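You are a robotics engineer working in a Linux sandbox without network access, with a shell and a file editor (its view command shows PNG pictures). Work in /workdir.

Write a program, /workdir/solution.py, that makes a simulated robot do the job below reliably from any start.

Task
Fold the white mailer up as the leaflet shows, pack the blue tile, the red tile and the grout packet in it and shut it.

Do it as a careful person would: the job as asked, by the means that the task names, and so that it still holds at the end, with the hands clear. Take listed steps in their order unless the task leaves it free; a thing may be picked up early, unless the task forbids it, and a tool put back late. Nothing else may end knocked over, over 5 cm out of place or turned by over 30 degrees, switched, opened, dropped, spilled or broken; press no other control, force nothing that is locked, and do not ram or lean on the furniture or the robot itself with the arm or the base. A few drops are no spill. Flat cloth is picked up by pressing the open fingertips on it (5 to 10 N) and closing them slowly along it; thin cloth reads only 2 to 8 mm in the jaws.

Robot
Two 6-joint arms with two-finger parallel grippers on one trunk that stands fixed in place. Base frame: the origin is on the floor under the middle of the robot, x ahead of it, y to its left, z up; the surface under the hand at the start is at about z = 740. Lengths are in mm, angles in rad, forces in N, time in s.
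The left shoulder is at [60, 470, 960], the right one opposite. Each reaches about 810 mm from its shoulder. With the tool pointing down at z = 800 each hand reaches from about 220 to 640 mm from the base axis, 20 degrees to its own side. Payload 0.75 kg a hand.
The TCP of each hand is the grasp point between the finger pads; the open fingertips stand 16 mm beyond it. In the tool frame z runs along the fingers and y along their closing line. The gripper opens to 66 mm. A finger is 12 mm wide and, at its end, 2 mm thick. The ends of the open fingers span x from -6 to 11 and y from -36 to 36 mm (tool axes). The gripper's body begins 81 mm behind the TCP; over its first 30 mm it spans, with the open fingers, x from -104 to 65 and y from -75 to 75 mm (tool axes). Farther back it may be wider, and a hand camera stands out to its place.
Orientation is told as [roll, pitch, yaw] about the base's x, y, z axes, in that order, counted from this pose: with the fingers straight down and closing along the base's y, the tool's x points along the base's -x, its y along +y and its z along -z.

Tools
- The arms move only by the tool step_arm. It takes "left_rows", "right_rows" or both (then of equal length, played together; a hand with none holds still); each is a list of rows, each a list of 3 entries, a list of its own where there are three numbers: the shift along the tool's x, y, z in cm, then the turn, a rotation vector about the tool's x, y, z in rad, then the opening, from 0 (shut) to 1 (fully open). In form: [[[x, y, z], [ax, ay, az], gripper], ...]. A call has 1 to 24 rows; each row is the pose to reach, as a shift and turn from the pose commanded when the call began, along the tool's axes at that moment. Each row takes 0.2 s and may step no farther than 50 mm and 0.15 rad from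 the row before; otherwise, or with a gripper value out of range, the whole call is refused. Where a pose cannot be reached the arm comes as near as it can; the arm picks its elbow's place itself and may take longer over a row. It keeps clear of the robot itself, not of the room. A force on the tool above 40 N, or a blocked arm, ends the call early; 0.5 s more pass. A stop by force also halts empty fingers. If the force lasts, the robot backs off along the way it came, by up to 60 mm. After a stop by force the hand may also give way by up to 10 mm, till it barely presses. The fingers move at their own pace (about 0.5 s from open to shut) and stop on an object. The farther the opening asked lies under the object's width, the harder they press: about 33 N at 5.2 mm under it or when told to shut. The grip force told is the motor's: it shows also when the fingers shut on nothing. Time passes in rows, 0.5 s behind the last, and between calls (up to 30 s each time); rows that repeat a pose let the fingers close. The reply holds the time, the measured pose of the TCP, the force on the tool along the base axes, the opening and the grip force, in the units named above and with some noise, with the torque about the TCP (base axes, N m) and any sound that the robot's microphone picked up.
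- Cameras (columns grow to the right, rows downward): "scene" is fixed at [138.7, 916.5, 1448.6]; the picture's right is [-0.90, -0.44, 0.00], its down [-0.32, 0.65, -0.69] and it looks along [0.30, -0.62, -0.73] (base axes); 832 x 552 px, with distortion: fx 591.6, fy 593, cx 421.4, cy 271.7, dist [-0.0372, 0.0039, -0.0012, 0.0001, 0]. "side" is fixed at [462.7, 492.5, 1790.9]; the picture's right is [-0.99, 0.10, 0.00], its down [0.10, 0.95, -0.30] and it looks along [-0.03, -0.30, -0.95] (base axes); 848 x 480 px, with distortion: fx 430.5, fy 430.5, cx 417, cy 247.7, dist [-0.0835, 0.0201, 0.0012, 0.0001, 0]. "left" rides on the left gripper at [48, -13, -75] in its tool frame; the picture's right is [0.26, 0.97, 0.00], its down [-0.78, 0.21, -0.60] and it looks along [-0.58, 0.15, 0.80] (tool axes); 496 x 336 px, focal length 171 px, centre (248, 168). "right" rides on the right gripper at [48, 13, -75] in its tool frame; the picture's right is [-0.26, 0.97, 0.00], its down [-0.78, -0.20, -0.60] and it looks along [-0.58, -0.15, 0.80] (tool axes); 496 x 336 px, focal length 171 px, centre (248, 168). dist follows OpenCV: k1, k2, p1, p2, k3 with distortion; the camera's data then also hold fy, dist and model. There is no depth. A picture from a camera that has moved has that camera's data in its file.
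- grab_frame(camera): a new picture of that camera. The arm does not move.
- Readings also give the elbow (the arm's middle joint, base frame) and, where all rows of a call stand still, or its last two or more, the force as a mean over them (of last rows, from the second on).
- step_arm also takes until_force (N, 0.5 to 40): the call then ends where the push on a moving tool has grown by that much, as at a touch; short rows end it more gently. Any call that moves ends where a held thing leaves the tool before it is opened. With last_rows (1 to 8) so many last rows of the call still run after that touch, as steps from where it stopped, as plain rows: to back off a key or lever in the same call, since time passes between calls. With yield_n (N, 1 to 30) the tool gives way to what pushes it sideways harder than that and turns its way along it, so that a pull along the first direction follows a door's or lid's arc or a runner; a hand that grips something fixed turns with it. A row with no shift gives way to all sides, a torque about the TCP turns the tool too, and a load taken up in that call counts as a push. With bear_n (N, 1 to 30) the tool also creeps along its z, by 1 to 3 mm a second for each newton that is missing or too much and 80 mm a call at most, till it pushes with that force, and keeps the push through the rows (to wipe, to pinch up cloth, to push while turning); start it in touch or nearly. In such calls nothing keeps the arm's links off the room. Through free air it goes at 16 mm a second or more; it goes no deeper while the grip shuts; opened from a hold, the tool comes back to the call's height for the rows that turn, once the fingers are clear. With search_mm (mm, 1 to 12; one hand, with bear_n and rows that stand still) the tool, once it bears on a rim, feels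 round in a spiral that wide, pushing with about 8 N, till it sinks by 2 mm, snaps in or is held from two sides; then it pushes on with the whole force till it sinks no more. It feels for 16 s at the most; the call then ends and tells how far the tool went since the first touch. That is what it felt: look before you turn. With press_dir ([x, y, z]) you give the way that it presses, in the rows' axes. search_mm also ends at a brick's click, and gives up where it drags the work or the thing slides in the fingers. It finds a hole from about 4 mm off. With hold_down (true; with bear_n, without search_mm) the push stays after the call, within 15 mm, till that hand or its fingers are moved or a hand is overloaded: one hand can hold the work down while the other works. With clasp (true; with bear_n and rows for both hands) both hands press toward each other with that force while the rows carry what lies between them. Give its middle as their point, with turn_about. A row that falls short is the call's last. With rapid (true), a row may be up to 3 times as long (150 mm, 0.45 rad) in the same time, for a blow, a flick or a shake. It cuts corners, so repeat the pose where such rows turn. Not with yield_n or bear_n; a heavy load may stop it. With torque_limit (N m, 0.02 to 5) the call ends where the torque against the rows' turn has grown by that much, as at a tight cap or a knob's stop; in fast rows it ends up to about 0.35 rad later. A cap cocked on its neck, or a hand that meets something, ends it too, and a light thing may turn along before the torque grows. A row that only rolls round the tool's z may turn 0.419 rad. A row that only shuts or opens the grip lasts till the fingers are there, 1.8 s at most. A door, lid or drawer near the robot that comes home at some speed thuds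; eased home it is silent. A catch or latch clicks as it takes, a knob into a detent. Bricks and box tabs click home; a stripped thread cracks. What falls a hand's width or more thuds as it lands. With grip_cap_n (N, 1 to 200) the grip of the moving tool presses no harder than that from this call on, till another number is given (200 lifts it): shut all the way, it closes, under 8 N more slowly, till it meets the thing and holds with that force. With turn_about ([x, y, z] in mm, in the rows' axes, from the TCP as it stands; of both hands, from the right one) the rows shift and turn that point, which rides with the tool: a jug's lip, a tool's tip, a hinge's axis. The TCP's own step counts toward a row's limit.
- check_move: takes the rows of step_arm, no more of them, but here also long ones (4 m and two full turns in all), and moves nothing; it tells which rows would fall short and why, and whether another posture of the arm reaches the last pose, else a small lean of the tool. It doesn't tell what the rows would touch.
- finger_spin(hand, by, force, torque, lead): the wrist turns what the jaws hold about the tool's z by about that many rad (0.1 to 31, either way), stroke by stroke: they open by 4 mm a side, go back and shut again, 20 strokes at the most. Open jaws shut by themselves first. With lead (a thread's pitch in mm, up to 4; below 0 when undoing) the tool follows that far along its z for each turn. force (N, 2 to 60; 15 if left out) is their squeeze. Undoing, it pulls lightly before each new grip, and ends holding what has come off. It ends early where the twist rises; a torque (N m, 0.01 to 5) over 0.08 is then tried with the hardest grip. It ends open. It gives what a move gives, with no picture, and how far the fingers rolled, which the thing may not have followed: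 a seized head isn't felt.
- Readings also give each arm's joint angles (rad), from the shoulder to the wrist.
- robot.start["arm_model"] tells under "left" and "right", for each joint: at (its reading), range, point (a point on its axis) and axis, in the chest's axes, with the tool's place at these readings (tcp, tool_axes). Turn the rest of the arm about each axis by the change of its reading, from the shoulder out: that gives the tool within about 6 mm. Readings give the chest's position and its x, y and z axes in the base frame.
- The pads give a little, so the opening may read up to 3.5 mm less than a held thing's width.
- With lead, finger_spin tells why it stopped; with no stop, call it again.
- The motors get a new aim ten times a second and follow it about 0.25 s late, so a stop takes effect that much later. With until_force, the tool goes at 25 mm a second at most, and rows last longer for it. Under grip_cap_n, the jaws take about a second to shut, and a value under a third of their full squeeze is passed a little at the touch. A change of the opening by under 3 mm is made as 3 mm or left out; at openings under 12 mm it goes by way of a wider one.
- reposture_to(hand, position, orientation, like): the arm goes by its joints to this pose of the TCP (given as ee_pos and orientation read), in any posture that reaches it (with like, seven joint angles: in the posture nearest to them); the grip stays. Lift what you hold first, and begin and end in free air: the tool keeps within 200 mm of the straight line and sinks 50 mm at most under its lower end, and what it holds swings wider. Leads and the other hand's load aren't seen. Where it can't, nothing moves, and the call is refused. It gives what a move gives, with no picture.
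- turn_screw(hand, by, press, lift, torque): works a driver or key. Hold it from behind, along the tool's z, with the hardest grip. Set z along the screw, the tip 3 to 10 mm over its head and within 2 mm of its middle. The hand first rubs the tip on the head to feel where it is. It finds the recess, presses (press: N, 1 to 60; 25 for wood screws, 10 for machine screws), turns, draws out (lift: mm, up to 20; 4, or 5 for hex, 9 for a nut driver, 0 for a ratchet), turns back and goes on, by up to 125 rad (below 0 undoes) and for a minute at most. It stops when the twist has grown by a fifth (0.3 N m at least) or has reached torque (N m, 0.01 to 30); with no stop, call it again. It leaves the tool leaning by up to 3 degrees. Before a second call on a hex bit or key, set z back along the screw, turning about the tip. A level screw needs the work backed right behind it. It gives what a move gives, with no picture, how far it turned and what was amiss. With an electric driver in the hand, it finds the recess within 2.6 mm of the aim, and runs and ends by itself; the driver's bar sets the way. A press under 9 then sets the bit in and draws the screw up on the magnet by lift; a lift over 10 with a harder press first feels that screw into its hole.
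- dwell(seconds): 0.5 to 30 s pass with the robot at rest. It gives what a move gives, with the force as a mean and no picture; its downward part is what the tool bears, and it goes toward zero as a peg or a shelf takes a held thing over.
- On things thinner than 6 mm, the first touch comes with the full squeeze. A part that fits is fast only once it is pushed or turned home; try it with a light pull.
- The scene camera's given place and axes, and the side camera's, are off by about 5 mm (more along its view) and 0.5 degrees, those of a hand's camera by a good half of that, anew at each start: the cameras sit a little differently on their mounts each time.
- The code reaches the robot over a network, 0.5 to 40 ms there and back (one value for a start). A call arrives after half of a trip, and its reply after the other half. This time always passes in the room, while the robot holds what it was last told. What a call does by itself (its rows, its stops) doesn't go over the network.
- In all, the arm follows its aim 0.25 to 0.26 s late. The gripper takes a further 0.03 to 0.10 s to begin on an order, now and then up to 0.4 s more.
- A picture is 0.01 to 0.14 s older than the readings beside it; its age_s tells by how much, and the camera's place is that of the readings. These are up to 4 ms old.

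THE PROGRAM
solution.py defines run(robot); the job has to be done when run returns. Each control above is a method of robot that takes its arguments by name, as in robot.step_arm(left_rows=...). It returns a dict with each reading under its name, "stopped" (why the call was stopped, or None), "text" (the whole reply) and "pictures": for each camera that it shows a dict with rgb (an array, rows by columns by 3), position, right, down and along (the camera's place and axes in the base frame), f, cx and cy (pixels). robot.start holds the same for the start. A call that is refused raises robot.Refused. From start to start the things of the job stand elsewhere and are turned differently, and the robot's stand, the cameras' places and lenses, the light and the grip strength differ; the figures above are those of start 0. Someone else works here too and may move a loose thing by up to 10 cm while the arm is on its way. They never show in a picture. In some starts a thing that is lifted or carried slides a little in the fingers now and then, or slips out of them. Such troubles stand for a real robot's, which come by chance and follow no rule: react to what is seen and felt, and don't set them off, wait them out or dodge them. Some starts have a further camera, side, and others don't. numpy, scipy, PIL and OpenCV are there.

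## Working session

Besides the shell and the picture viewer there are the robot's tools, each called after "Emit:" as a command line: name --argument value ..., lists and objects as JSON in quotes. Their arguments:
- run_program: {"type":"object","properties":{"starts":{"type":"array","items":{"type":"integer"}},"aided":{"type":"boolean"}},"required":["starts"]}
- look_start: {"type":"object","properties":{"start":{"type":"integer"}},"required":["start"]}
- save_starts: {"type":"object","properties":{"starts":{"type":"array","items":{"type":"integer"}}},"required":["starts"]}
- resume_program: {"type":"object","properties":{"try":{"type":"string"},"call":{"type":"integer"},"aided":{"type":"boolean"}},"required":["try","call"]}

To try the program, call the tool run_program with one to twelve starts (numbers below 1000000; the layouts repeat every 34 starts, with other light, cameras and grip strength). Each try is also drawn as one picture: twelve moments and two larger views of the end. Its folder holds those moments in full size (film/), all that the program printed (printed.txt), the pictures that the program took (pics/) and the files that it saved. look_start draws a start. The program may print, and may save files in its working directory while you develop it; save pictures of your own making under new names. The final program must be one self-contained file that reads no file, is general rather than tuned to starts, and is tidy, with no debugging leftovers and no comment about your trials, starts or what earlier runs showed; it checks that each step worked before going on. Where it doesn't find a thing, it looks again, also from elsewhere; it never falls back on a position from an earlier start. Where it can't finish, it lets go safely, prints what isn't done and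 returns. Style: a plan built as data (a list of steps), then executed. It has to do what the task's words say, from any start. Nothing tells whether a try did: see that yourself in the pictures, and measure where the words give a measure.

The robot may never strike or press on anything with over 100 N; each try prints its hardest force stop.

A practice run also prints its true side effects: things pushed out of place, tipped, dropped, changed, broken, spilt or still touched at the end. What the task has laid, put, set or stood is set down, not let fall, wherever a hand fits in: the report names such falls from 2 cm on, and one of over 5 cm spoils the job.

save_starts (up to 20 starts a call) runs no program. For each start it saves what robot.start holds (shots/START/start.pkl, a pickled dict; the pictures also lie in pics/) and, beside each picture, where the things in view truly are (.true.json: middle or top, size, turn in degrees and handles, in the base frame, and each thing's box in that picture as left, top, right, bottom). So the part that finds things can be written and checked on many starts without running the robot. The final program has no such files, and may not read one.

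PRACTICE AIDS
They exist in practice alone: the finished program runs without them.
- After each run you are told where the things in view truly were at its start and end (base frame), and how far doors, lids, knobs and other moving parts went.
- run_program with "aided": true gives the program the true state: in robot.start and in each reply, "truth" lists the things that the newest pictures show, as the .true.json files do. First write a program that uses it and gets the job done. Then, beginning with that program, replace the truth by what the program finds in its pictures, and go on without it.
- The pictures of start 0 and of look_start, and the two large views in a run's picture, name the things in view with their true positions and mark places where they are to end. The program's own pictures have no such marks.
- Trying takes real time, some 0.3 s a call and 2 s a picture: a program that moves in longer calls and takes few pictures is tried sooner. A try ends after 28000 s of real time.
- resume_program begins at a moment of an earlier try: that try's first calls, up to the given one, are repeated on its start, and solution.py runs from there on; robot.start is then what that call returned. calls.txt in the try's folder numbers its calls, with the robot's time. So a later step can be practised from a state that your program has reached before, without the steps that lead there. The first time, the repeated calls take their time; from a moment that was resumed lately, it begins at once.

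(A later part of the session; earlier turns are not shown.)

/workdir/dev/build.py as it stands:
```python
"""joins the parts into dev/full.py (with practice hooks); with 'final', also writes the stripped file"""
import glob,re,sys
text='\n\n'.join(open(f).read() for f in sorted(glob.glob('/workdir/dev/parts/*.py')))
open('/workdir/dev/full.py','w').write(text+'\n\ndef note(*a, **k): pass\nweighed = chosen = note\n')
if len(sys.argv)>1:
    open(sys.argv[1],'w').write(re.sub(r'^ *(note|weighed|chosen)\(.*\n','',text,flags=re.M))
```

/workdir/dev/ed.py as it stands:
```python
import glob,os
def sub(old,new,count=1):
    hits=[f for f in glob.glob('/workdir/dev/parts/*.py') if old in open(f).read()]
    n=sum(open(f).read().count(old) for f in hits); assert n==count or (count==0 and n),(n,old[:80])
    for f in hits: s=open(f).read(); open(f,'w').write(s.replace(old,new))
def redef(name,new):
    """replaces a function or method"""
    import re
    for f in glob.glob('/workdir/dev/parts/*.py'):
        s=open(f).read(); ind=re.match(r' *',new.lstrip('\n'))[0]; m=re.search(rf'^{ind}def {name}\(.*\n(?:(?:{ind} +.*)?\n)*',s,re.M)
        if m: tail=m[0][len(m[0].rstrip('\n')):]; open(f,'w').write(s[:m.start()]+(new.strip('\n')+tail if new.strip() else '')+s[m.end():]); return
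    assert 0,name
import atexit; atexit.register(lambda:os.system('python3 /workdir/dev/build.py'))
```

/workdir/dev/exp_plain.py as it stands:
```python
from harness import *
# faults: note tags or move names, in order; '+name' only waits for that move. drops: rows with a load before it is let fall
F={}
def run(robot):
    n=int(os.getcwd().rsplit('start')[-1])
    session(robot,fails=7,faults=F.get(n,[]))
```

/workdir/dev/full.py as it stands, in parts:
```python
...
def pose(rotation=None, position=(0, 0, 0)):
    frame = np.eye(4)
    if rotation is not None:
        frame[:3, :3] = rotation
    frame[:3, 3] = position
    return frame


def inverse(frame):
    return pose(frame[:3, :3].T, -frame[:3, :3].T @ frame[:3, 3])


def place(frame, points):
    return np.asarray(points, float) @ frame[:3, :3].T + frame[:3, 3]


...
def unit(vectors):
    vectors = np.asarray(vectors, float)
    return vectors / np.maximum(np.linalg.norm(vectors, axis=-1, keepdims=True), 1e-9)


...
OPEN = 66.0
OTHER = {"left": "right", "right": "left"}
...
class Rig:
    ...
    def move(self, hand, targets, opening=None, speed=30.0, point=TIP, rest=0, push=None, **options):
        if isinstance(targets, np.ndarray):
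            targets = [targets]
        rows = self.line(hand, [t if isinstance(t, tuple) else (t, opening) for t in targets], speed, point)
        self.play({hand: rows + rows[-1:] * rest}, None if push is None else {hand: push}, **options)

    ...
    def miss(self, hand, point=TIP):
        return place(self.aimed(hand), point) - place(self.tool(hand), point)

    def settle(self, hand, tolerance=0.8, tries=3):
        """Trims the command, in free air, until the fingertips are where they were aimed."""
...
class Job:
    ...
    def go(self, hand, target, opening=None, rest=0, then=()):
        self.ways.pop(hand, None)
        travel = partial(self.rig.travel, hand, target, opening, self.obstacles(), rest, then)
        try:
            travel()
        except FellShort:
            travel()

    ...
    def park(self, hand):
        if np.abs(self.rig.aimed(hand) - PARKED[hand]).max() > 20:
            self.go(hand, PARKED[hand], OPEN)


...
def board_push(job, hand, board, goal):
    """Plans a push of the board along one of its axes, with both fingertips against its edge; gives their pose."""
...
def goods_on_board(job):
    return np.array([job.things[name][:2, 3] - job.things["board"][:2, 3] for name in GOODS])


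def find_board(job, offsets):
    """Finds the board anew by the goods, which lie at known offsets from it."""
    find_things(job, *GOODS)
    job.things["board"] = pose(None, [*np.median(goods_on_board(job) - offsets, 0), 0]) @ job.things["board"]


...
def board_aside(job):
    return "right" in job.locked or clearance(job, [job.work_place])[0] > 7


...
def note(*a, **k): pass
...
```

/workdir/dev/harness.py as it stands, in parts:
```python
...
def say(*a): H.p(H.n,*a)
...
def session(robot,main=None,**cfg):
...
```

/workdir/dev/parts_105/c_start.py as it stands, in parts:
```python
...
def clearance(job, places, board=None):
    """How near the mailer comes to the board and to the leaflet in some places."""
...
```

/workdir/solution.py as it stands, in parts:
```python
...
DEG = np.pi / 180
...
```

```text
truly, at the start (base frame, mm): white mailer middle [407.0, 283.0, 741.0], turned -77.0 degrees; blue tile middle [534.0, -186.0, 757.0], turned 71.0 degrees; white mailer inside top [411.0, 284.0, 742.0], turned -77.0 degrees; red tile middle [454.0, -156.0, 757.0], turned 71.0 degrees; grout packet middle [375.0, -126.0, 758.0], turned 66.0 degrees; sample board middle [454.0, -156.0, 744.0], turned 69.0 degrees; white mailer right front ear middle [342.0, 145.0, 741.0], turned to -0.0 degrees (shut 90.0, open 0.0); white mailer front wall middle [314.0, 262.0, 741.0], turned to 0.0 degrees (shut 90.0, open 0.0); white mailer right outer wall middle [435.0, 156.0, 741.0], turned to 0.0 degrees (shut 90.0, open 0.0); white mailer right wall top middle [443.0, 121.0, 741.0], turned to 0.0 degrees (shut 90.0, open 0.0); white mailer right inner wall middle [451.0, 86.0, 741.0], turned to 0.0 degrees (shut 90.0, open 0.0); white mailer right back ear middle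 [524.0, 186.0, 741.0], turned to 0.0 degrees (shut 90.0, open 0.0); white mailer back wall middle [499.0, 304.0, 741.0], turned to -0.0 degrees (shut 90.0, open 0.0); white mailer left front ear middle [289.0, 381.0, 741.0], turned to -0.0 degrees (shut 90.0, open 0.0); white mailer left outer wall middle [378.0, 410.0, 741.0], turned to -0.0 degrees (shut 90.0, open 0.0); white mailer left wall top middle [370.0, 445.0, 741.0], turned to 0.0 degrees (shut 90.0, open 0.0)
truly, at the end (base frame, mm): white mailer left wall top middle [359.0, 360.0, 809.0], turned to 88.0 degrees (shut 90.0, open 0.0); white mailer left outer wall middle [359.0, 363.0, 775.0], turned to 89.6 degrees (shut 90.0, open 0.0); white mailer left lid wing middle [359.0, 355.0, 781.0], turned to 88.4 degrees (shut 90.0, open 0.0); white mailer left inner wall middle [360.0, 358.0, 776.0], turned to 92.1 degrees (shut 90.0, open 0.0); sample board middle [454.0, -156.0, 744.0], turned 69.0 degrees; white mailer lid middle [363.0, 267.0, 807.0], turned to 90.8 degrees (shut 90.0, open 0.0); white mailer front wall middle [302.0, 264.0, 775.0], turned to 89.2 degrees (shut 90.0, open 0.0); white mailer tuck flap middle [304.0, 264.0, 774.0], turned to 88.8 degrees (shut 90.0, open 0.0); white mailer back wall middle [424.0, 269.0, 775.0], turned to 91.1 degrees (shut 90.0, open 0.0); white mailer right wall top middle [367.0, 173.0, 809.0], turned to 86.7 degrees (shut 90.0, open 0.0); white mailer right inner wall middle [367.0, 176.0, 776.0], turned to 92.8 degrees (shut 90.0, open 0.0); white mailer right outer wall middle [367.0, 171.0, 775.0], turned to 89.6 degrees (shut 90.0, open 0.0)
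truly, parts that move: white mailer right front ear turns from 90 (shut) to 0 (open) degrees: -0 at the start, -0 to 145.3 on the way, 89.6 at the end; white mailer front wall turns from 90 (shut) to 0 (open) degrees: 0 at the start, -0.5 to 91.7 on the way, 89.2 at the end; white mailer right outer wall turns from 90 (shut) to 0 (open) degrees: 0 at the start, -1.2 to 90.3 on the way, 89.6 at the end; white mailer right wall top turns from 90 (shut) to 0 (open) degrees: 0 at the start, -0.2 to 100.4 on the way, 86.7 at the end; white mailer right inner wall turns from 90 (shut) to 0 (open) degrees: 0 at the start, 0 to 107.1 on the way, 92.8 at the end; white mailer right back ear turns from 90 (shut) to 0 (open) degrees: 0 at the start, 0 to 144.7 on the way, 89.6 at the end; white mailer back wall turns from 90 (shut) to 0 (open) degrees: -0 at the start, -0 to 91.1 on the way, 91.1 at the end; white mailer left front ear turns from 90 (shut) to 0 (open) degrees: -0 at the start, -0 to 144 on the way, 89.6 at the end

start 8034: the program ran to its end; ended at 188 s after 88 calls; force stops 0; side effects: none; picture: runs/105_start8034/film.png
truly, at the start (base frame, mm): white mailer middle [378.0, 314.0, 741.0], turned -69.0 degrees; blue tile middle [502.0, -40.0, 757.0], turned 83.0 degrees; white mailer inside top [381.0, 315.0, 742.0], turned -69.0 degrees; red tile middle [418.0, -27.0, 757.0], turned 83.0 degrees; grout packet middle [335.0, -13.0, 758.0], turned 78.0 degrees; sample board middle [418.0, -27.0, 744.0], turned 81.0 degrees; white mailer front wall middle [289.0, 279.0, 741.0], turned to 0.0 degrees (shut 90.0, open 0.0); white mailer left front ear middle [247.0, 392.0, 741.0], turned to -0.0 degrees (shut 90.0, open 0.0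); white mailer left outer wall middle [331.0, 435.0, 741.0], turned to -0.0 degrees (shut 90.0, open 0.0); white mailer right inner wall middle [451.0, 125.0, 741.0], turned to 0.0 degrees (shut 90.0, open 0.0); white mailer left wall top middle [317.0, 469.0, 741.0], turned to 0.0 degrees (shut 90.0, open 0.0); white mailer right front ear middle [334.0, 167.0, 741.0], turned to -0.0 degrees (shut 90.0, open 0.0); white mailer right wall top middle [438.0, 159.0, 741.0], turned to 0.0 degrees (shut 90.0, open 0.0); white mailer back wall middle [466.0, 348.0, 741.0], turned to -0.0 degrees (shut 90.0, open 0.0); white mailer left inner wall middle [304.0, 502.0, 741.0], turned to 0.0 degrees (shut 90.0, open 0.0); white mailer left back ear middle [421.0, 460.0, 741.0], turned to 0.0 degrees (shut 90.0, open 0.0)
truly, at the end (base frame, mm): white mailer middle [378.0, 314.0, 741.0], turned -69.0 degrees; blue tile middle [507.0, -74.0, 757.0], turned 86.0 degrees; white mailer inside top [381.0, 315.0, 742.0], turned -69.0 degrees; red tile middle [422.0, -65.0, 757.0], turned 86.0 degrees; grout packet middle [338.0, -55.0, 758.0], turned 81.0 degrees; white mailer left inner wall middle [304.0, 502.0, 741.0], turned to 0.0 degrees (shut 90.0, open 0.0); white mailer left wall top middle [317.0, 469.0, 741.0], turned to 0.0 degrees (shut 90.0, open 0.0); white mailer left outer wall middle [331.0, 435.0, 741.0], turned to -0.0 degrees (shut 90.0, open 0.0); white mailer left back ear middle [421.0, 460.0, 741.0], turned to 0.0 degrees (shut 90.0, open 0.0); white mailer left front ear middle [247.0, 392.0, 741.0], turned to -0.0 degrees (shut 90.0, open 0.0); white mailer left lid wing middle [514.0, 488.0, 741.0], turned to 0.0 degrees (shut 90.0, open 0.0);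 white mailer back wall middle [466.0, 348.0, 741.0], turned to -0.0 degrees (shut 90.0, open 0.0); white mailer front wall middle [289.0, 279.0, 741.0], turned to 0.0 degrees (shut 90.0, open 0.0); white mailer lid middle [554.0, 382.0, 741.0], turned to 0.0 degrees (shut 90.0, open 0.0); sample board middle [422.0, -65.0, 744.0], turned 84.0 degrees; white mailer tuck flap middle [638.0, 415.0, 741.0], turned to -0.0 degrees (shut 90.0, open 0.0)
truly, parts that move: white mailer front wall turns from 90 (shut) to 0 (open) degrees: 0 at the start, 0 to 0 on the way, 0 at the end; white mailer left front ear turns from 90 (shut) to 0 (open) degrees: -0 at the start, -0 to -0 on the way, -0 at the end; white mailer left outer wall turns from 90 (shut) to 0 (open) degrees: -0 at the start, -0 to -0 on the way, -0 at the end; white mailer right inner wall turns from 90 (shut) to 0 (open) degrees: 0 at the start, 0 to 0 on the way, 0 at the end; white mailer left wall top turns from 90 (shut) to 0 (open) degrees: 0 at the start, 0 to 0 on the way, 0 at the end; white mailer right front ear turns from 90 (shut) to 0 (open) degrees: -0 at the start, -0 to -0 on the way, -0 at the end; white mailer right wall top turns from 90 (shut) to 0 (open) degrees: 0 at the start, 0 to 0 on the way, 0 at the end; white mailer back wall turns from 90 (shut) to 0 (open) degrees: -0 at the start, -0 to -0 on the way, -0 at the end
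Could not push the board aside: it did not come out as it should
Could not push the board aside: the left hand has no room to work
Could not push the board aside: the left hand has no room to work
Could not push the board aside: the left hand has no room to work
Could not push the board aside: the left hand has no room to work
Not done: push the board aside; slide the mailer between the hands; sight the mailer with the right hand; crease the left front ear; crease the left back ear; crease the right back ear; crease the right front ear; crease the front wall; crease the back wall; crease the left side; stand the walls up; lay the lid back; roll in the left side; raise the right side; roll in the right side; set the box straight; pack the blue tile; pack the red tile; pack the grout packet; set the packed box straight; fold the wings in; tuck the flap in; press the lid shut

start 8035: the program ran to its end; ended at 839 s after 514 calls; force stops 0; side effects: none; picture: runs/105_start8035/film.png
truly, at the start (base frame, mm): white mailer middle [293.0, 261.0, 741.0], turned -84.0 degrees; blue tile middle [443.0, -162.0, 757.0], turned 53.0 degrees; white mailer inside top [297.0, 261.0, 742.0], turned -84.0 degrees; red tile middle [376.0, -109.0, 757.0], turned 53.0 degrees; grout packet middle [310.0, -56.0, 758.0], turned 48.0 degrees; sample board middle [376.0, -109.0, 744.0], turned 51.0 degrees; white mailer left lid wing middle [470.0, 394.0, 741.0], turned to 0.0 degrees (shut 90.0, open 0.0); white mailer left back ear middle [373.0, 391.0, 741.0], turned to 0.0 degrees (shut 90.0, open 0.0); white mailer lid middle [481.0, 281.0, 741.0], turned to 0.0 degrees (shut 90.0, open 0.0); white mailer back wall middle [388.0, 271.0, 741.0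], turned to -0.0 degrees (shut 90.0, open 0.0); white mailer tuck flap middle [571.0, 291.0, 741.0], turned to -0.0 degrees (shut 90.0, open 0.0); white mailer right inner wall middle [315.0, 60.0, 741.0], turned to 0.0 degrees (shut 90.0, open 0.0); white mailer left outer wall middle [279.0, 390.0, 741.0], turned to -0.0 degrees (shut 90.0, open 0.0); white mailer left wall top middle [275.0, 426.0, 741.0], turned to 0.0 degrees (shut 90.0, open 0.0); white mailer right wall top middle [311.0, 95.0, 741.0], turned to 0.0 degrees (shut 90.0, open 0.0); white mailer left inner wall middle [271.0, 462.0, 741.0], turned to 0.0 degrees (shut 90.0, open 0.0)
truly, at the end (base frame, mm): white mailer left wall top middle [357.0, 358.0, 809.0], turned to 88.5 degrees (shut 90.0, open 0.0); white mailer left outer wall middle [357.0, 360.0, 775.0], turned to 89.6 degrees (shut 90.0, open 0.0); white mailer left inner wall middle [357.0, 355.0, 776.0], turned to 91.6 degrees (shut 90.0, open 0.0); sample board middle [376.0, -110.0, 744.0], turned 52.0 degrees; white mailer lid middle [360.0, 264.0, 807.0], turned to 90.8 degrees (shut 90.0, open 0.0); white mailer front wall middle [299.0, 262.0, 775.0], turned to 89.2 degrees (shut 90.0, open 0.0); white mailer tuck flap middle [301.0, 262.0, 774.0], turned to 88.8 degrees (shut 90.0, open 0.0); white mailer back wall middle [421.0, 267.0, 775.0], turned to 91.1 degrees (shut 90.0, open 0.0); white mailer right wall top middle [364.0, 171.0, 809.0], turned to 87.9 degrees (shut 90.0, open 0.0); white mailer right lid wing middle [363.0, 176.0, 781.0], turned to 88.5 degrees (shut 90.0, open 0.0); white mailer right inner wall middle [364.0, 173.0, 776.0], turned to 92.1 degrees (shut 90.0, open 0.0); white mailer right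 outer wall middle [364.0, 168.0, 775.0], turned to 89.6 degrees (shut 90.0, open 0.0)
truly, parts that move: white mailer left lid wing turns from 90 (shut) to 0 (open) degrees: 0 at the start, 0 to 92.1 on the way, 88.3 at the end; white mailer left back ear turns from 90 (shut) to 0 (open) degrees: 0 at the start, 0 to 144.2 on the way, 89.5 at the end; white mailer lid turns from 90 (shut) to 0 (open) degrees: 0 at the start, -78 to 90.9 on the way, 90.8 at the end; white mailer back wall turns from 90 (shut) to 0 (open) degrees: -0 at the start, -0.3 to 91.1 on the way, 91.1 at the end; white mailer tuck flap turns from 90 (shut) to 0 (open) degrees: -0 at the start, -0 to 115.2 on the way, 88.8 at the end; white mailer right inner wall turns from 90 (shut) to 0 (open) degrees: 0 at the start, 0 to 104.5 on the way, 92.1 at the end; white mailer left outer wall turns from 90 (shut) to 0 (open) degrees: -0 at the start, -0.4 to 114.3 on the way, 89.6 at the end; white mailer left wall top turns from 90 (shut) to 0 (open) degrees: 0 at the start, -0.2 to 103.8 on the way, 88.5 at the end
```

```bash
cd /workdir; python3 dev/ends.py 105; sed -n '/^def board_push/,$p' dev/parts/e_tow.py
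```

```text
def board_push(job, hand, board, goal):
    """Plans a push of the board along one of its axes, with both fingertips against its edge; gives their pose."""
    heading = unit(place(inverse(board), goal[:3, 3])).round()

    def tool(way, frame, clear=0.0, lift=0.0):
        tilt, spin = way
        edge = -heading * (np.abs(heading) @ SIZES["board"] / 2 + 4.5 + clear)
        return hand_pose(frame, edge + (4.5 + lift) * W, slant(tilt, heading), spin * np.cross(W, heading))

    return partial(tool, job.roomiest(hand, product((20, 10, 30, 40, 0, -12), (1, -1)), lambda way: [
        (tool(way, *key), {}) for key in ((board, 15, 45), (board, 15), (goal, 0), (goal, 15, 45))],
        OPEN, job.lying(*SIZES), shared=0, enough=8))


def push_board(job, hand, goal):
    rig, board = job.rig, job.things["board"]
    tool, heading = board_push(job, hand, board, goal), unit(place(inverse(board), goal[:3, 3])).round()
    job.park(OTHER[hand])
    job.go(hand, tool(board, 15, 45), OPEN, 0, [tool(board, 15), tool(goal), tool(goal, 15, 45)])
    rig.move(hand, tool(board, 15), speed=10, rest=1)
    rig.settle(hand)
    rig.move(hand, tool(goal), speed=5, rest=2)
    note(job, "pushed", hand, hand)
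    short = max(rig.miss(hand) @ board[:3, :3] @ heading, 0)
    job.things["board"] = goal @ pose(None, -short * heading)
    rig.move(hand, [tool(goal, short + 10), tool(goal, short + 10, 45)], speed=10)


def goods_on_board(job):
    return np.array([job.things[name][:2, 3] - job.things["board"][:2, 3] for name in GOODS])


def find_board(job, offsets):
    """Finds the board anew by the goods, which lie at known offsets from it."""
    find_things(job, *GOODS)
    job.things["board"] = pose(None, [*np.median(goods_on_board(job) - offsets, 0), 0]) @ job.things["board"]


def push_board_aside(job):
    offsets = goods_on_board(job)
    push_board(job, "left", job.board_aside)
    find_board(job, offsets)


def push_board_back(job):
    push_board(job, "right", job.board_home)


def board_aside(job):
    return "right" in job.locked or clearance(job, [job.work_place])[0] > 7


def board_back(job):
    return np.linalg.norm((job.things["board"] - job.board_home)[:2, 3]) < BOARD_SLACK
```

View /workdir/view/ends.png

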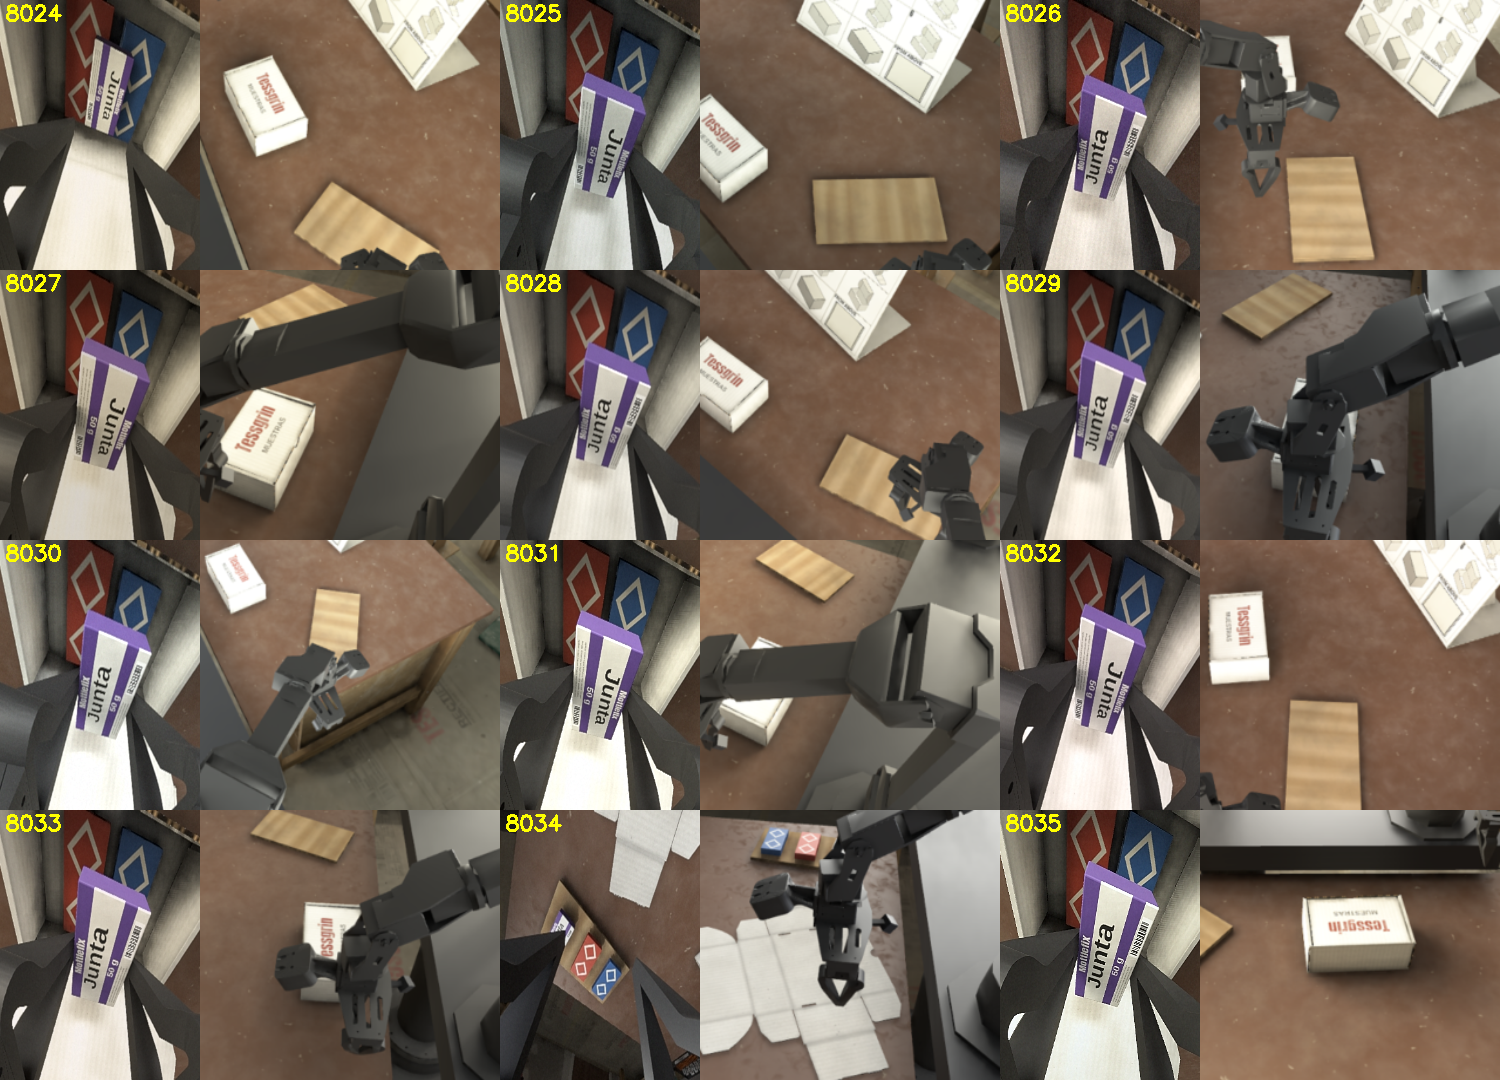

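```bash
cd /workdir/dev; cat > exp.py <<'E'
from harness import *
import harness
_b=full.board_aside
def run(robot):
    _p=full.push_board
    def push(job,hand,goal):
        f=lambda T:np.r_[T[:2,3],np.arctan2(T[1,0],T[0,0])/DEG]
        say('push',f(job.things['board']),'to',f(goal),'work',np.multiply(job.work_place,[1,1,1/DEG]),'clear',clearance(job,[job.work_place]),clearance(job,[job.work_place],goal)); _p(job,hand,goal)
    full.push_board=push
    session(robot,fails=1,stop='slide')
E
cp stub.py ../solution.py; sed -n 1,22p parts/c_start.py
```

```text
# -------------------------------------------------------------- setting out

# Poses to look from: position over the table, lean, its bearing and spin.
OVERVIEWS = [((320, 300, 260), 15, 180, 0), ((330, 200, 240), 20, 180, -20), ((380, 420, 240), 10, 90, -80),
             ((280, 380, 220), 10, 180, 0)]
LOOKOUTS = [("left", hovering([390, 70, 220], spin=-70)), ("left", hovering([330, 300, 270])),
            ("left", hovering([320, 40, 170], spin=-40)), ("right", hovering([330, -220, 200], spin=40)),
            ("right", hovering([380, -130, 200], spin=-40)), ("left", hovering([420, 330, 250], spin=-100))]
# Views that bring out an arm's errors, with their positions taken from the blank's middle.
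SURVEY = {"left": [((0, 0, 150), 0, 0, 0), ((120, 0, 90), 20, 180, 80), ((0, -80, 70), 35, -90, -60),
                   ((30, 120, 60), 35, 90, 60), ((-20, 0, 60), 35, 180, -130), ((0, 150, 50), 45, -90, -90),
                   ((60, 0, 60), 10, 0, 20)],
          "right": [((0, -200, 150), 30, 60, 60), ((0, -170, 80), 45, 70, 120), ((0, -170, 80), 45, 40, 0),
                    ((0, -200, 55), 40, 90, 70), ((100, -130, 90), 50, 75, -60)]}
# Places of the mailer at which both arms reach all that they have to, the best first.
WORK_PLACES = sorted(((x, y, -94 * DEG) for x in range(335, 376, 5) for y in range(245, 281, 5)
                      if y <= min(492 - 0.6 * x, 1.5 * x - 237)),
                     key=lambda where: np.hypot(2 * (where[0] - 362), where[1] - 262))
BOX_PLACE, SIDE_PLACE = (358, 264, -92 * DEG), (350, 370, -84 * DEG)
BOARD_SLACK = 42
```

Emit:
run_program --starts '[8034]' --aided true

```text
start 8034: the program ran to its end; ended at 148 s after 100 calls; force stops 0; side effects: none; picture: runs/106_start8034/film.png
truly, at the start (base frame, mm): white mailer middle [378.0, 314.0, 741.0], turned -69.0 degrees; blue tile middle [502.0, -40.0, 757.0], turned 83.0 degrees; white mailer inside top [381.0, 315.0, 742.0], turned -69.0 degrees; red tile middle [418.0, -27.0, 757.0], turned 83.0 degrees; grout packet middle [335.0, -13.0, 758.0], turned 78.0 degrees; sample board middle [418.0, -27.0, 744.0], turned 81.0 degrees; white mailer front wall middle [289.0, 279.0, 741.0], turned to 0.0 degrees (shut 90.0, open 0.0); white mailer left front ear middle [247.0, 392.0, 741.0], turned to -0.0 degrees (shut 90.0, open 0.0); white mailer left outer wall middle [331.0, 435.0, 741.0], turned to -0.0 degrees (shut 90.0, open 0.0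); white mailer right inner wall middle [451.0, 125.0, 741.0], turned to 0.0 degrees (shut 90.0, open 0.0); white mailer left wall top middle [317.0, 469.0, 741.0], turned to 0.0 degrees (shut 90.0, open 0.0); white mailer right front ear middle [334.0, 167.0, 741.0], turned to -0.0 degrees (shut 90.0, open 0.0); white mailer right wall top middle [438.0, 159.0, 741.0], turned to 0.0 degrees (shut 90.0, open 0.0); white mailer back wall middle [466.0, 348.0, 741.0], turned to -0.0 degrees (shut 90.0, open 0.0); white mailer left inner wall middle [304.0, 502.0, 741.0], turned to 0.0 degrees (shut 90.0, open 0.0); white mailer left back ear middle [421.0, 460.0, 741.0], turned to 0.0 degrees (shut 90.0, open 0.0)
truly, at the end (base frame, mm): white mailer middle [359.0, 266.0, 741.0], turned -95.0 degrees; blue tile middle [496.0, -84.0, 757.0], turned 84.0 degrees; white mailer inside top [363.0, 265.0, 742.0], turned -95.0 degrees; red tile middle [412.0, -71.0, 757.0], turned 83.0 degrees; grout packet middle [328.0, -59.0, 758.0], turned 78.0 degrees; white mailer left back ear middle [461.0, 371.0, 760.0], turned to 42.9 degrees (shut 90.0, open 0.0); white mailer left wall top middle [372.0, 431.0, 741.0], turned to 0.0 degrees (shut 90.0, open 0.0); white mailer left outer wall middle [369.0, 395.0, 741.0], turned to 0.1 degrees (shut 90.0, open 0.0); white mailer left inner wall middle [375.0, 467.0, 741.0], turned to 0.0 degrees (shut 90.0, open 0.0); white mailer left lid wing middle [557.0, 364.0, 741.0], turned to 0.1 degrees (shut 90.0, open 0.0); white mailer back wall middle [454.0, 258.0, 741.0], turned to -0.0 degrees (shut 90.0, open 0.0); white mailer lid middle [547.0, 251.0, 741.0], turned to 0.0 degrees (shut 90.0, open 0.0); white mailer left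 front ear middle [275.0, 394.0, 741.0], turned to -0.0 degrees (shut 90.0, open 0.0); white mailer tuck flap middle [638.0, 243.0, 741.0], turned to -0.0 degrees (shut 90.0, open 0.0); white mailer front wall middle [264.0, 273.0, 741.0], turned to 0.2 degrees (shut 90.0, open 0.0); white mailer right back ear middle [442.0, 138.0, 742.0], turned to 1.0 degrees (shut 90.0, open 0.0)
truly, parts that move: white mailer front wall turns from 90 (shut) to 0 (open) degrees: 0 at the start, 0 to 0.3 on the way, 0.2 at the end; white mailer left front ear turns from 90 (shut) to 0 (open) degrees: -0 at the start, -0 to -0 on the way, -0 at the end; white mailer left outer wall turns from 90 (shut) to 0 (open) degrees: -0 at the start, -0 to 0.1 on the way, 0.1 at the end; white mailer right inner wall turns from 90 (shut) to 0 (open) degrees: 0 at the start, 0 to 0 on the way, 0 at the end; white mailer left wall top turns from 90 (shut) to 0 (open) degrees: 0 at the start, 0 to 0 on the way, 0 at the end; white mailer right front ear turns from 90 (shut) to 0 (open) degrees: -0 at the start, -0 to -0 on the way, -0 at the end; white mailer right wall top turns from 90 (shut) to 0 (open) degrees: 0 at the start, 0 to 0 on the way, 0 at the end; white mailer back wall turns from 90 (shut) to 0 (open) degrees: -0 at the start, -0 to 0.2 on the way, -0 at the end
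```

```bash
cd /workdir; cp dev/solution_105.py solution.py; cut -c1-200 $(ls -d runs/*_start8034 | tail -1)/log.txt | head -40
```

```text
7 blank 277/277 [377.1 311.2 -70.9] | x=378 y=314 yaw=-69
26 calibrated [100, 99, 100, 100, 100, 88, 100] [ 2.   0.8 -1.3] [ 0.  -0.  -0.5] [-0.   0.1 -0.  -0.1  0.9 -2.1] | 
28 calibrated scene 248/248 | 
29 calibrated side 302/302 | 
37 sight 0.97 blue 504 -40 749 -97 | err 2 -0 0 yaw -0 tilt 0
37 sight 1.01 red  419 -25 749 85 | err 1 2 0 yaw 2 tilt 0
37 sight 1.01 grou 335 -13 749 79 | err 0 0 0 yaw 1 tilt 0
37 MARK survey t=67 real 63
37 push [419.7 -26.   80.7] to [411.5 -75.3  80.7] work [360. 265. -94.] clear (-27.745148275054568, 55.43255567478507) (18.58854491428268, 55.43255567478507)
44 pushed L [309 -64   4] miss [ 3.1 -7.9  0.1] g 66.1 F [-16  -4   3] | 
49 sight 0.98 blue 498 -84 749 -94 | err 2 -0 0 yaw 2 tilt 0
49 sight 1.07 red  413 -70 749 -94 | err 1 1 0 yaw 3 tilt 0
49 sight 0.92 grou 329 -60 749 83 | err 1 -1 0 yaw 5 tilt 0
49 MARK push_board_aside t=83 real 81
51 look l 112/112   | 
57 felt 739.40 741.32 nipped 739.98 741.53 L [-121   87    1] miss [ 0.2  0.6 -1.1] g 54.2 F [0 2 1] | y=312
59 tipped L [-117   88   11] miss [-0.5  0.2  0.6] g 47.2 F [3 5 5] | 
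62 look ls 376/376 lbe:3  | lbe=3 x=382 y=307
64 look l 115/115   | 
70 felt 739.38 741.21 nipped 739.81 741.42 L [-121   79    1] miss [-0.  -0.8 -1.1] g 55.3 F [2 4 5] | 
72 tipped L [-118   80   13] miss [ 0.  -1.5 -1.3] g 54.2 F [3 3 9] | lbe=28
75 look ls 401/401 lbe:16  | lbe=17 x=389 y=301 yaw=-67
77 look l 177/178   | 
83 under L [-124   90   21] miss [ 0.7 -0.3 -0.3] g 31.8 F [ 0  6 -7] | 
86 grip L [-121   90   27] miss [-1.9 -0.4 -1. ] g 1.0 F [ 0 -6  5] | lbe=39 y=297
90 look lsi 589/593 lbe:77  | lbe=79 x=391
90 route [391.9 300.  -66.7] to [360. 265. -94.] | 
91 slid L [-32  85  43] miss [ 2.7 -1.2 -0.2] g 1.0 F [-5 -8  3] | x=360 y=266 yaw=-94
94 look lsi 593/599   | 
100 look lsi 709/716   | lbe=43
100 MARK slide_mailer t=148 real 182
100 STOP
```

```bash
cd /workdir/dev; sed -n '/    def settle/,/^$/p;/    def miss/,/^$/p' parts/a_core.py; grep -n "board_aside\|board_push(\|push_board(" parts/*.py dry.py | cut -c1-170; grep -h " pushed " ../runs/0[89]*/log.txt ../runs/10*/log.txt | cut -c1-80 | awk '{$1="";print}' | head -30
```

```text
    def miss(self, hand, point=TIP):
        return place(self.aimed(hand), point) - place(self.tool(hand), point)

    def settle(self, hand, tolerance=0.8, tries=3):
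        """Trims the command, in free air, until the fingertips are where they were aimed."""
        arm = self.arms[hand]
        for _ in range(tries):
            if np.linalg.norm(self.miss(hand)) < tolerance:
                return
            error = arm.aim - arm.q
            arm.heading = np.where(np.abs(error) > 0.0015, np.sign(error), arm.heading)
            arm.trim += 0.8 * error
            self.grip(hand, arm.opening)

parts/b_job.py:63:        self.work_place = self.board_home = self.board_aside = None
parts/c_start.py:152:            job.work_place, job.board_aside = next(roomy), aside
parts/c_start.py:154:                board_push(job, "left", home, aside)
parts/c_start.py:156:                board_push(job, "right", aside, home)
parts/c_start.py:158:    job.work_place, job.board_aside = places[-1], home @ pose(None, 35 * headings[0])
parts/e_tow.py:127:def board_push(job, hand, board, goal):
parts/e_tow.py:141:def push_board(job, hand, goal):
parts/e_tow.py:143:    tool, heading = board_push(job, hand, board, goal), unit(place(inverse(board), goal[:3, 3])).round()
parts/e_tow.py:165:def push_board_aside(job):
parts/e_tow.py:167:    push_board(job, "left", job.board_aside)
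parts/e_tow.py:172:    push_board(job, "right", job.board_home)
parts/e_tow.py:175:def board_aside(job):
parts/h_plan.py:110:    Step("push the board aside", (board_aside,), [(push_board_aside,)]),
dry.py:29:    def push_board(job,hand,goal):
 pushed L [ 309 -119 3] miss [ 5.3 -4.6 1.4] g 66.0 F [-8 -3 3] |
 pushed R [451 8 5] miss [-1.6 -0.9 -1. ] g 66.0 F [ 6 -8 3] |
 pushed L [ 332 -155 3] miss [ 2.4 -8.4 1.5] g 66.0 F [-15 -3 3] |
 pushed R [450 61 5] miss [-1.8 -1.4 0.7] g 65.6 F [ 4 -7 3] |
 pushed L [333 193 2] miss [0.1 2.9 2. ] g 66.0 F [-11 -15 3] |
 pushed L [229 208 3] miss [ 9.2 -3.2 1.7] g 65.9 F [ -8 -18 3] |
 pushed L [ 300 -160 3] miss [ 2.3 -0.8 1.9] g 66.0 F [-14 0 3] |
 pushed L [346 205 3] miss [-2.9 4.7 1.5] g 65.9 F [-11 -16 4] |
 pushed L [234 207 4] miss [ 8.6 -3.3 0.2] g 65.9 F [-5 -9 3] |
 pushed L [307 -64 4] miss [ 3.5 -7.9 0.3] g 66.0 F [-16 -5 4] |
 pushed R [366 46 1] miss [-2.3 -1.8 0.8] g 66.0 F [ 7 -6 4] |
 pushed L [ 298 -163 4] miss [3. 0. 0.7] g 66.0 F [-13 0 3] |
 pushed L [342 204 3] miss [-1.1 4. 1.3] g 66.0 F [-11 -15 3] |
 pushed L [232 208 4] miss [10.2 -4.5 0.5] g 65.9 F [ -7 -18 3] |
 pushed L [296 -59 4] miss [ 2.9 -6.5 0.4] g 66.1 F [-15 -5 2] |
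 pushed L [ 308 -118 3] miss [ 4.9 -6. 1.4] g 65.9 F [-11 -4 3] |
 pushed R [451 23 6] miss [-2. -1.8 -0.2] g 65.9 F [ 5 -7 4] |
 pushed L [309 -64 4] miss [ 3.1 -7.9 0.1] g 66.1 F [-16 -4 3] |
```

```bash
cd /workdir/dev; sed -n 27,34p dry.py; cat > e1.py <<'E'
from ed import *
sub('''def board_push(job, hand, board, goal):
    """Plans a push of the board along one of its axes, with both fingertips against its edge; gives their pose."""
    heading = unit(place(inverse(board), goal[:3, 3])).round()

''','''def board_push(job, hand, board, goal, heading):
    """Plans a push of the board along one of its axes, with both fingertips against its edge; gives their pose."""
''')
redef('push_board','''
def push_board(job, hand, goal, heading):
    rig, board = job.rig, job.things["board"]
    tool = board_push(job, hand, board, goal, heading)
    job.park(OTHER[hand])
    job.go(hand, tool(board, 15, 45), OPEN, 0, [tool(board, 15), tool(goal), tool(goal, 15, 45)])
    rig.move(hand, tool(board, 15), speed=10, rest=1)
    rig.settle(hand)
    rig.move(hand, tool(goal), speed=5, rest=2)
    rig.settle(hand, 3, 2)
    note(job, "pushed", hand, hand)
    short = max(rig.miss(hand) @ board[:3, :3] @ heading, 0)
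    job.things["board"] = goal @ pose(None, -short * heading)
    rig.move(hand, [tool(goal, short + 15), tool(goal, short + 15, 45)], speed=10)
''')
redef('push_board_aside','''
def push_board_aside(job):
    """Pushes the board to its place aside, or beyond if it has been there and is still in the way."""
    offsets, along = goods_on_board(job), place(inverse(job.things["board"]), job.board_aside[:3, 3]) @ job.board_way
    push_board(job, "left", job.board_aside @ pose(None, max(8 - along, 0) * job.board_way), job.board_way)
    find_board(job, offsets)
''')
sub('push_board(job, "right", job.board_home)','push_board(job, "right", job.board_home, -job.board_way)')
sub('self.board_home = self.board_aside = None','self.board_home = self.board_aside = self.board_way = None')
sub('job.work_place, job.board_aside = next(roomy), aside','job.work_place, job.board_aside, job.board_way = next(roomy), aside, heading')
sub('board_push(job, "left", home, aside)','board_push(job, "left", home, aside, heading)')
sub('board_push(job, "right", aside, home)','board_push(job, "right", aside, home, -heading)')
sub('job.work_place, job.board_aside = places[-1], home @ pose(None, 35 * headings[0])','job.work_place, job.board_aside, job.board_way = places[-1], home @ pose(None, 35 * headings[0]), headings[0]')
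E
PYTHONPATH=. python3 e1.py; sed -n '/^def lay_out/,/^def where/p' parts/c_start.py
```

```text
    def set_down(job,hand,name,way,goal,drop): job.true[name]=goal(); return down(job,hand,name,way,goal,drop)
    shove=full.push_board
    def push_board(job,hand,goal):
        M=goal@inverse(job.things['board']); say('!shove',M[:2,3].round()); shove(job,hand,goal)
        if hand=='left':
            for k in GOODS: job.things[k]=job.true[k]=M@job.true[k]
    full.push_board=push_board
    full.find_blank,full.sight,full.set_down=find_blank,sight,set_down
def lay_out(job, home):
    """Picks the place to work at, and the least shift of the board that leaves room there and can be undone."""
    rooms = np.array([min(clearance(job, [where], home)[1], 9) for where in WORK_PLACES])
    places = [where for where, room in zip(WORK_PLACES, rooms) if room >= rooms.max() - 2]
    headings = [heading for heading in (U, -U, V, -V) if home[1, :3] @ heading < -0.4]
    for margin, distance, heading in product((18, 10), (0, 20, 28, 35, *range(50, 160, 15)), headings):
        aside = home @ pose(None, distance * heading)
        roomy = (where for where in places if clearance(job, [where], aside)[0] > (margin if distance else 10))
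        with suppress(NoRoom, StopIteration):
            job.work_place, job.board_aside, job.board_way = next(roomy), aside, heading
            if distance:
                board_push(job, "left", home, aside, heading)
            if distance > BOARD_SLACK:
                board_push(job, "right", aside, home, -heading)
            return
    job.work_place, job.board_aside, job.board_way = places[-1], home @ pose(None, 35 * headings[0]), headings[0]


def where_mailer(job):
```

```bash
cd /workdir/dev; sed -i 's/def push_board(job,hand,goal):/def push_board(job,hand,goal,way):/; s/shove(job,hand,goal)$/shove(job,hand,goal,way)/' dry.py; cp exp_plain.py exp.py; timeout 550 python3 dry.py "(0,6,8,10,16,18,26)" | tail -8; python3 build.py /tmp/sol.py; python3 lint.py; awk 'length>120' /tmp/sol.py | head -3; cp /tmp/sol.py ../solution.py; cp /tmp/sol.py solution_107.py; cp -r parts parts_107
```

```text
0 t=812 (20s) !shove [ 19. -30.]
6 t=824 (19s) survey~0 survey~0 survey~0 survey~0 survey~0 survey~0 survey~0 survey~0 survey~0 survey~0 survey~0 survey~0 survey~0 survey~0 survey~0 !shove [ 28. -21.]
8 t=824 (17s) !shove [ -4. -35.]
10 t=755 (16s) !shove [ -6. -35.]
16 t=784 (17s) !shove [ -7. -65.] !shove [ 7. 65.]
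18 t=813 (17s) !shove [  35. -120.] !shove [-35. 120.]
26 t=805 (18s) !shove [ -2. -65.] !shove [ 2. 65.]
unused def run 2651
```

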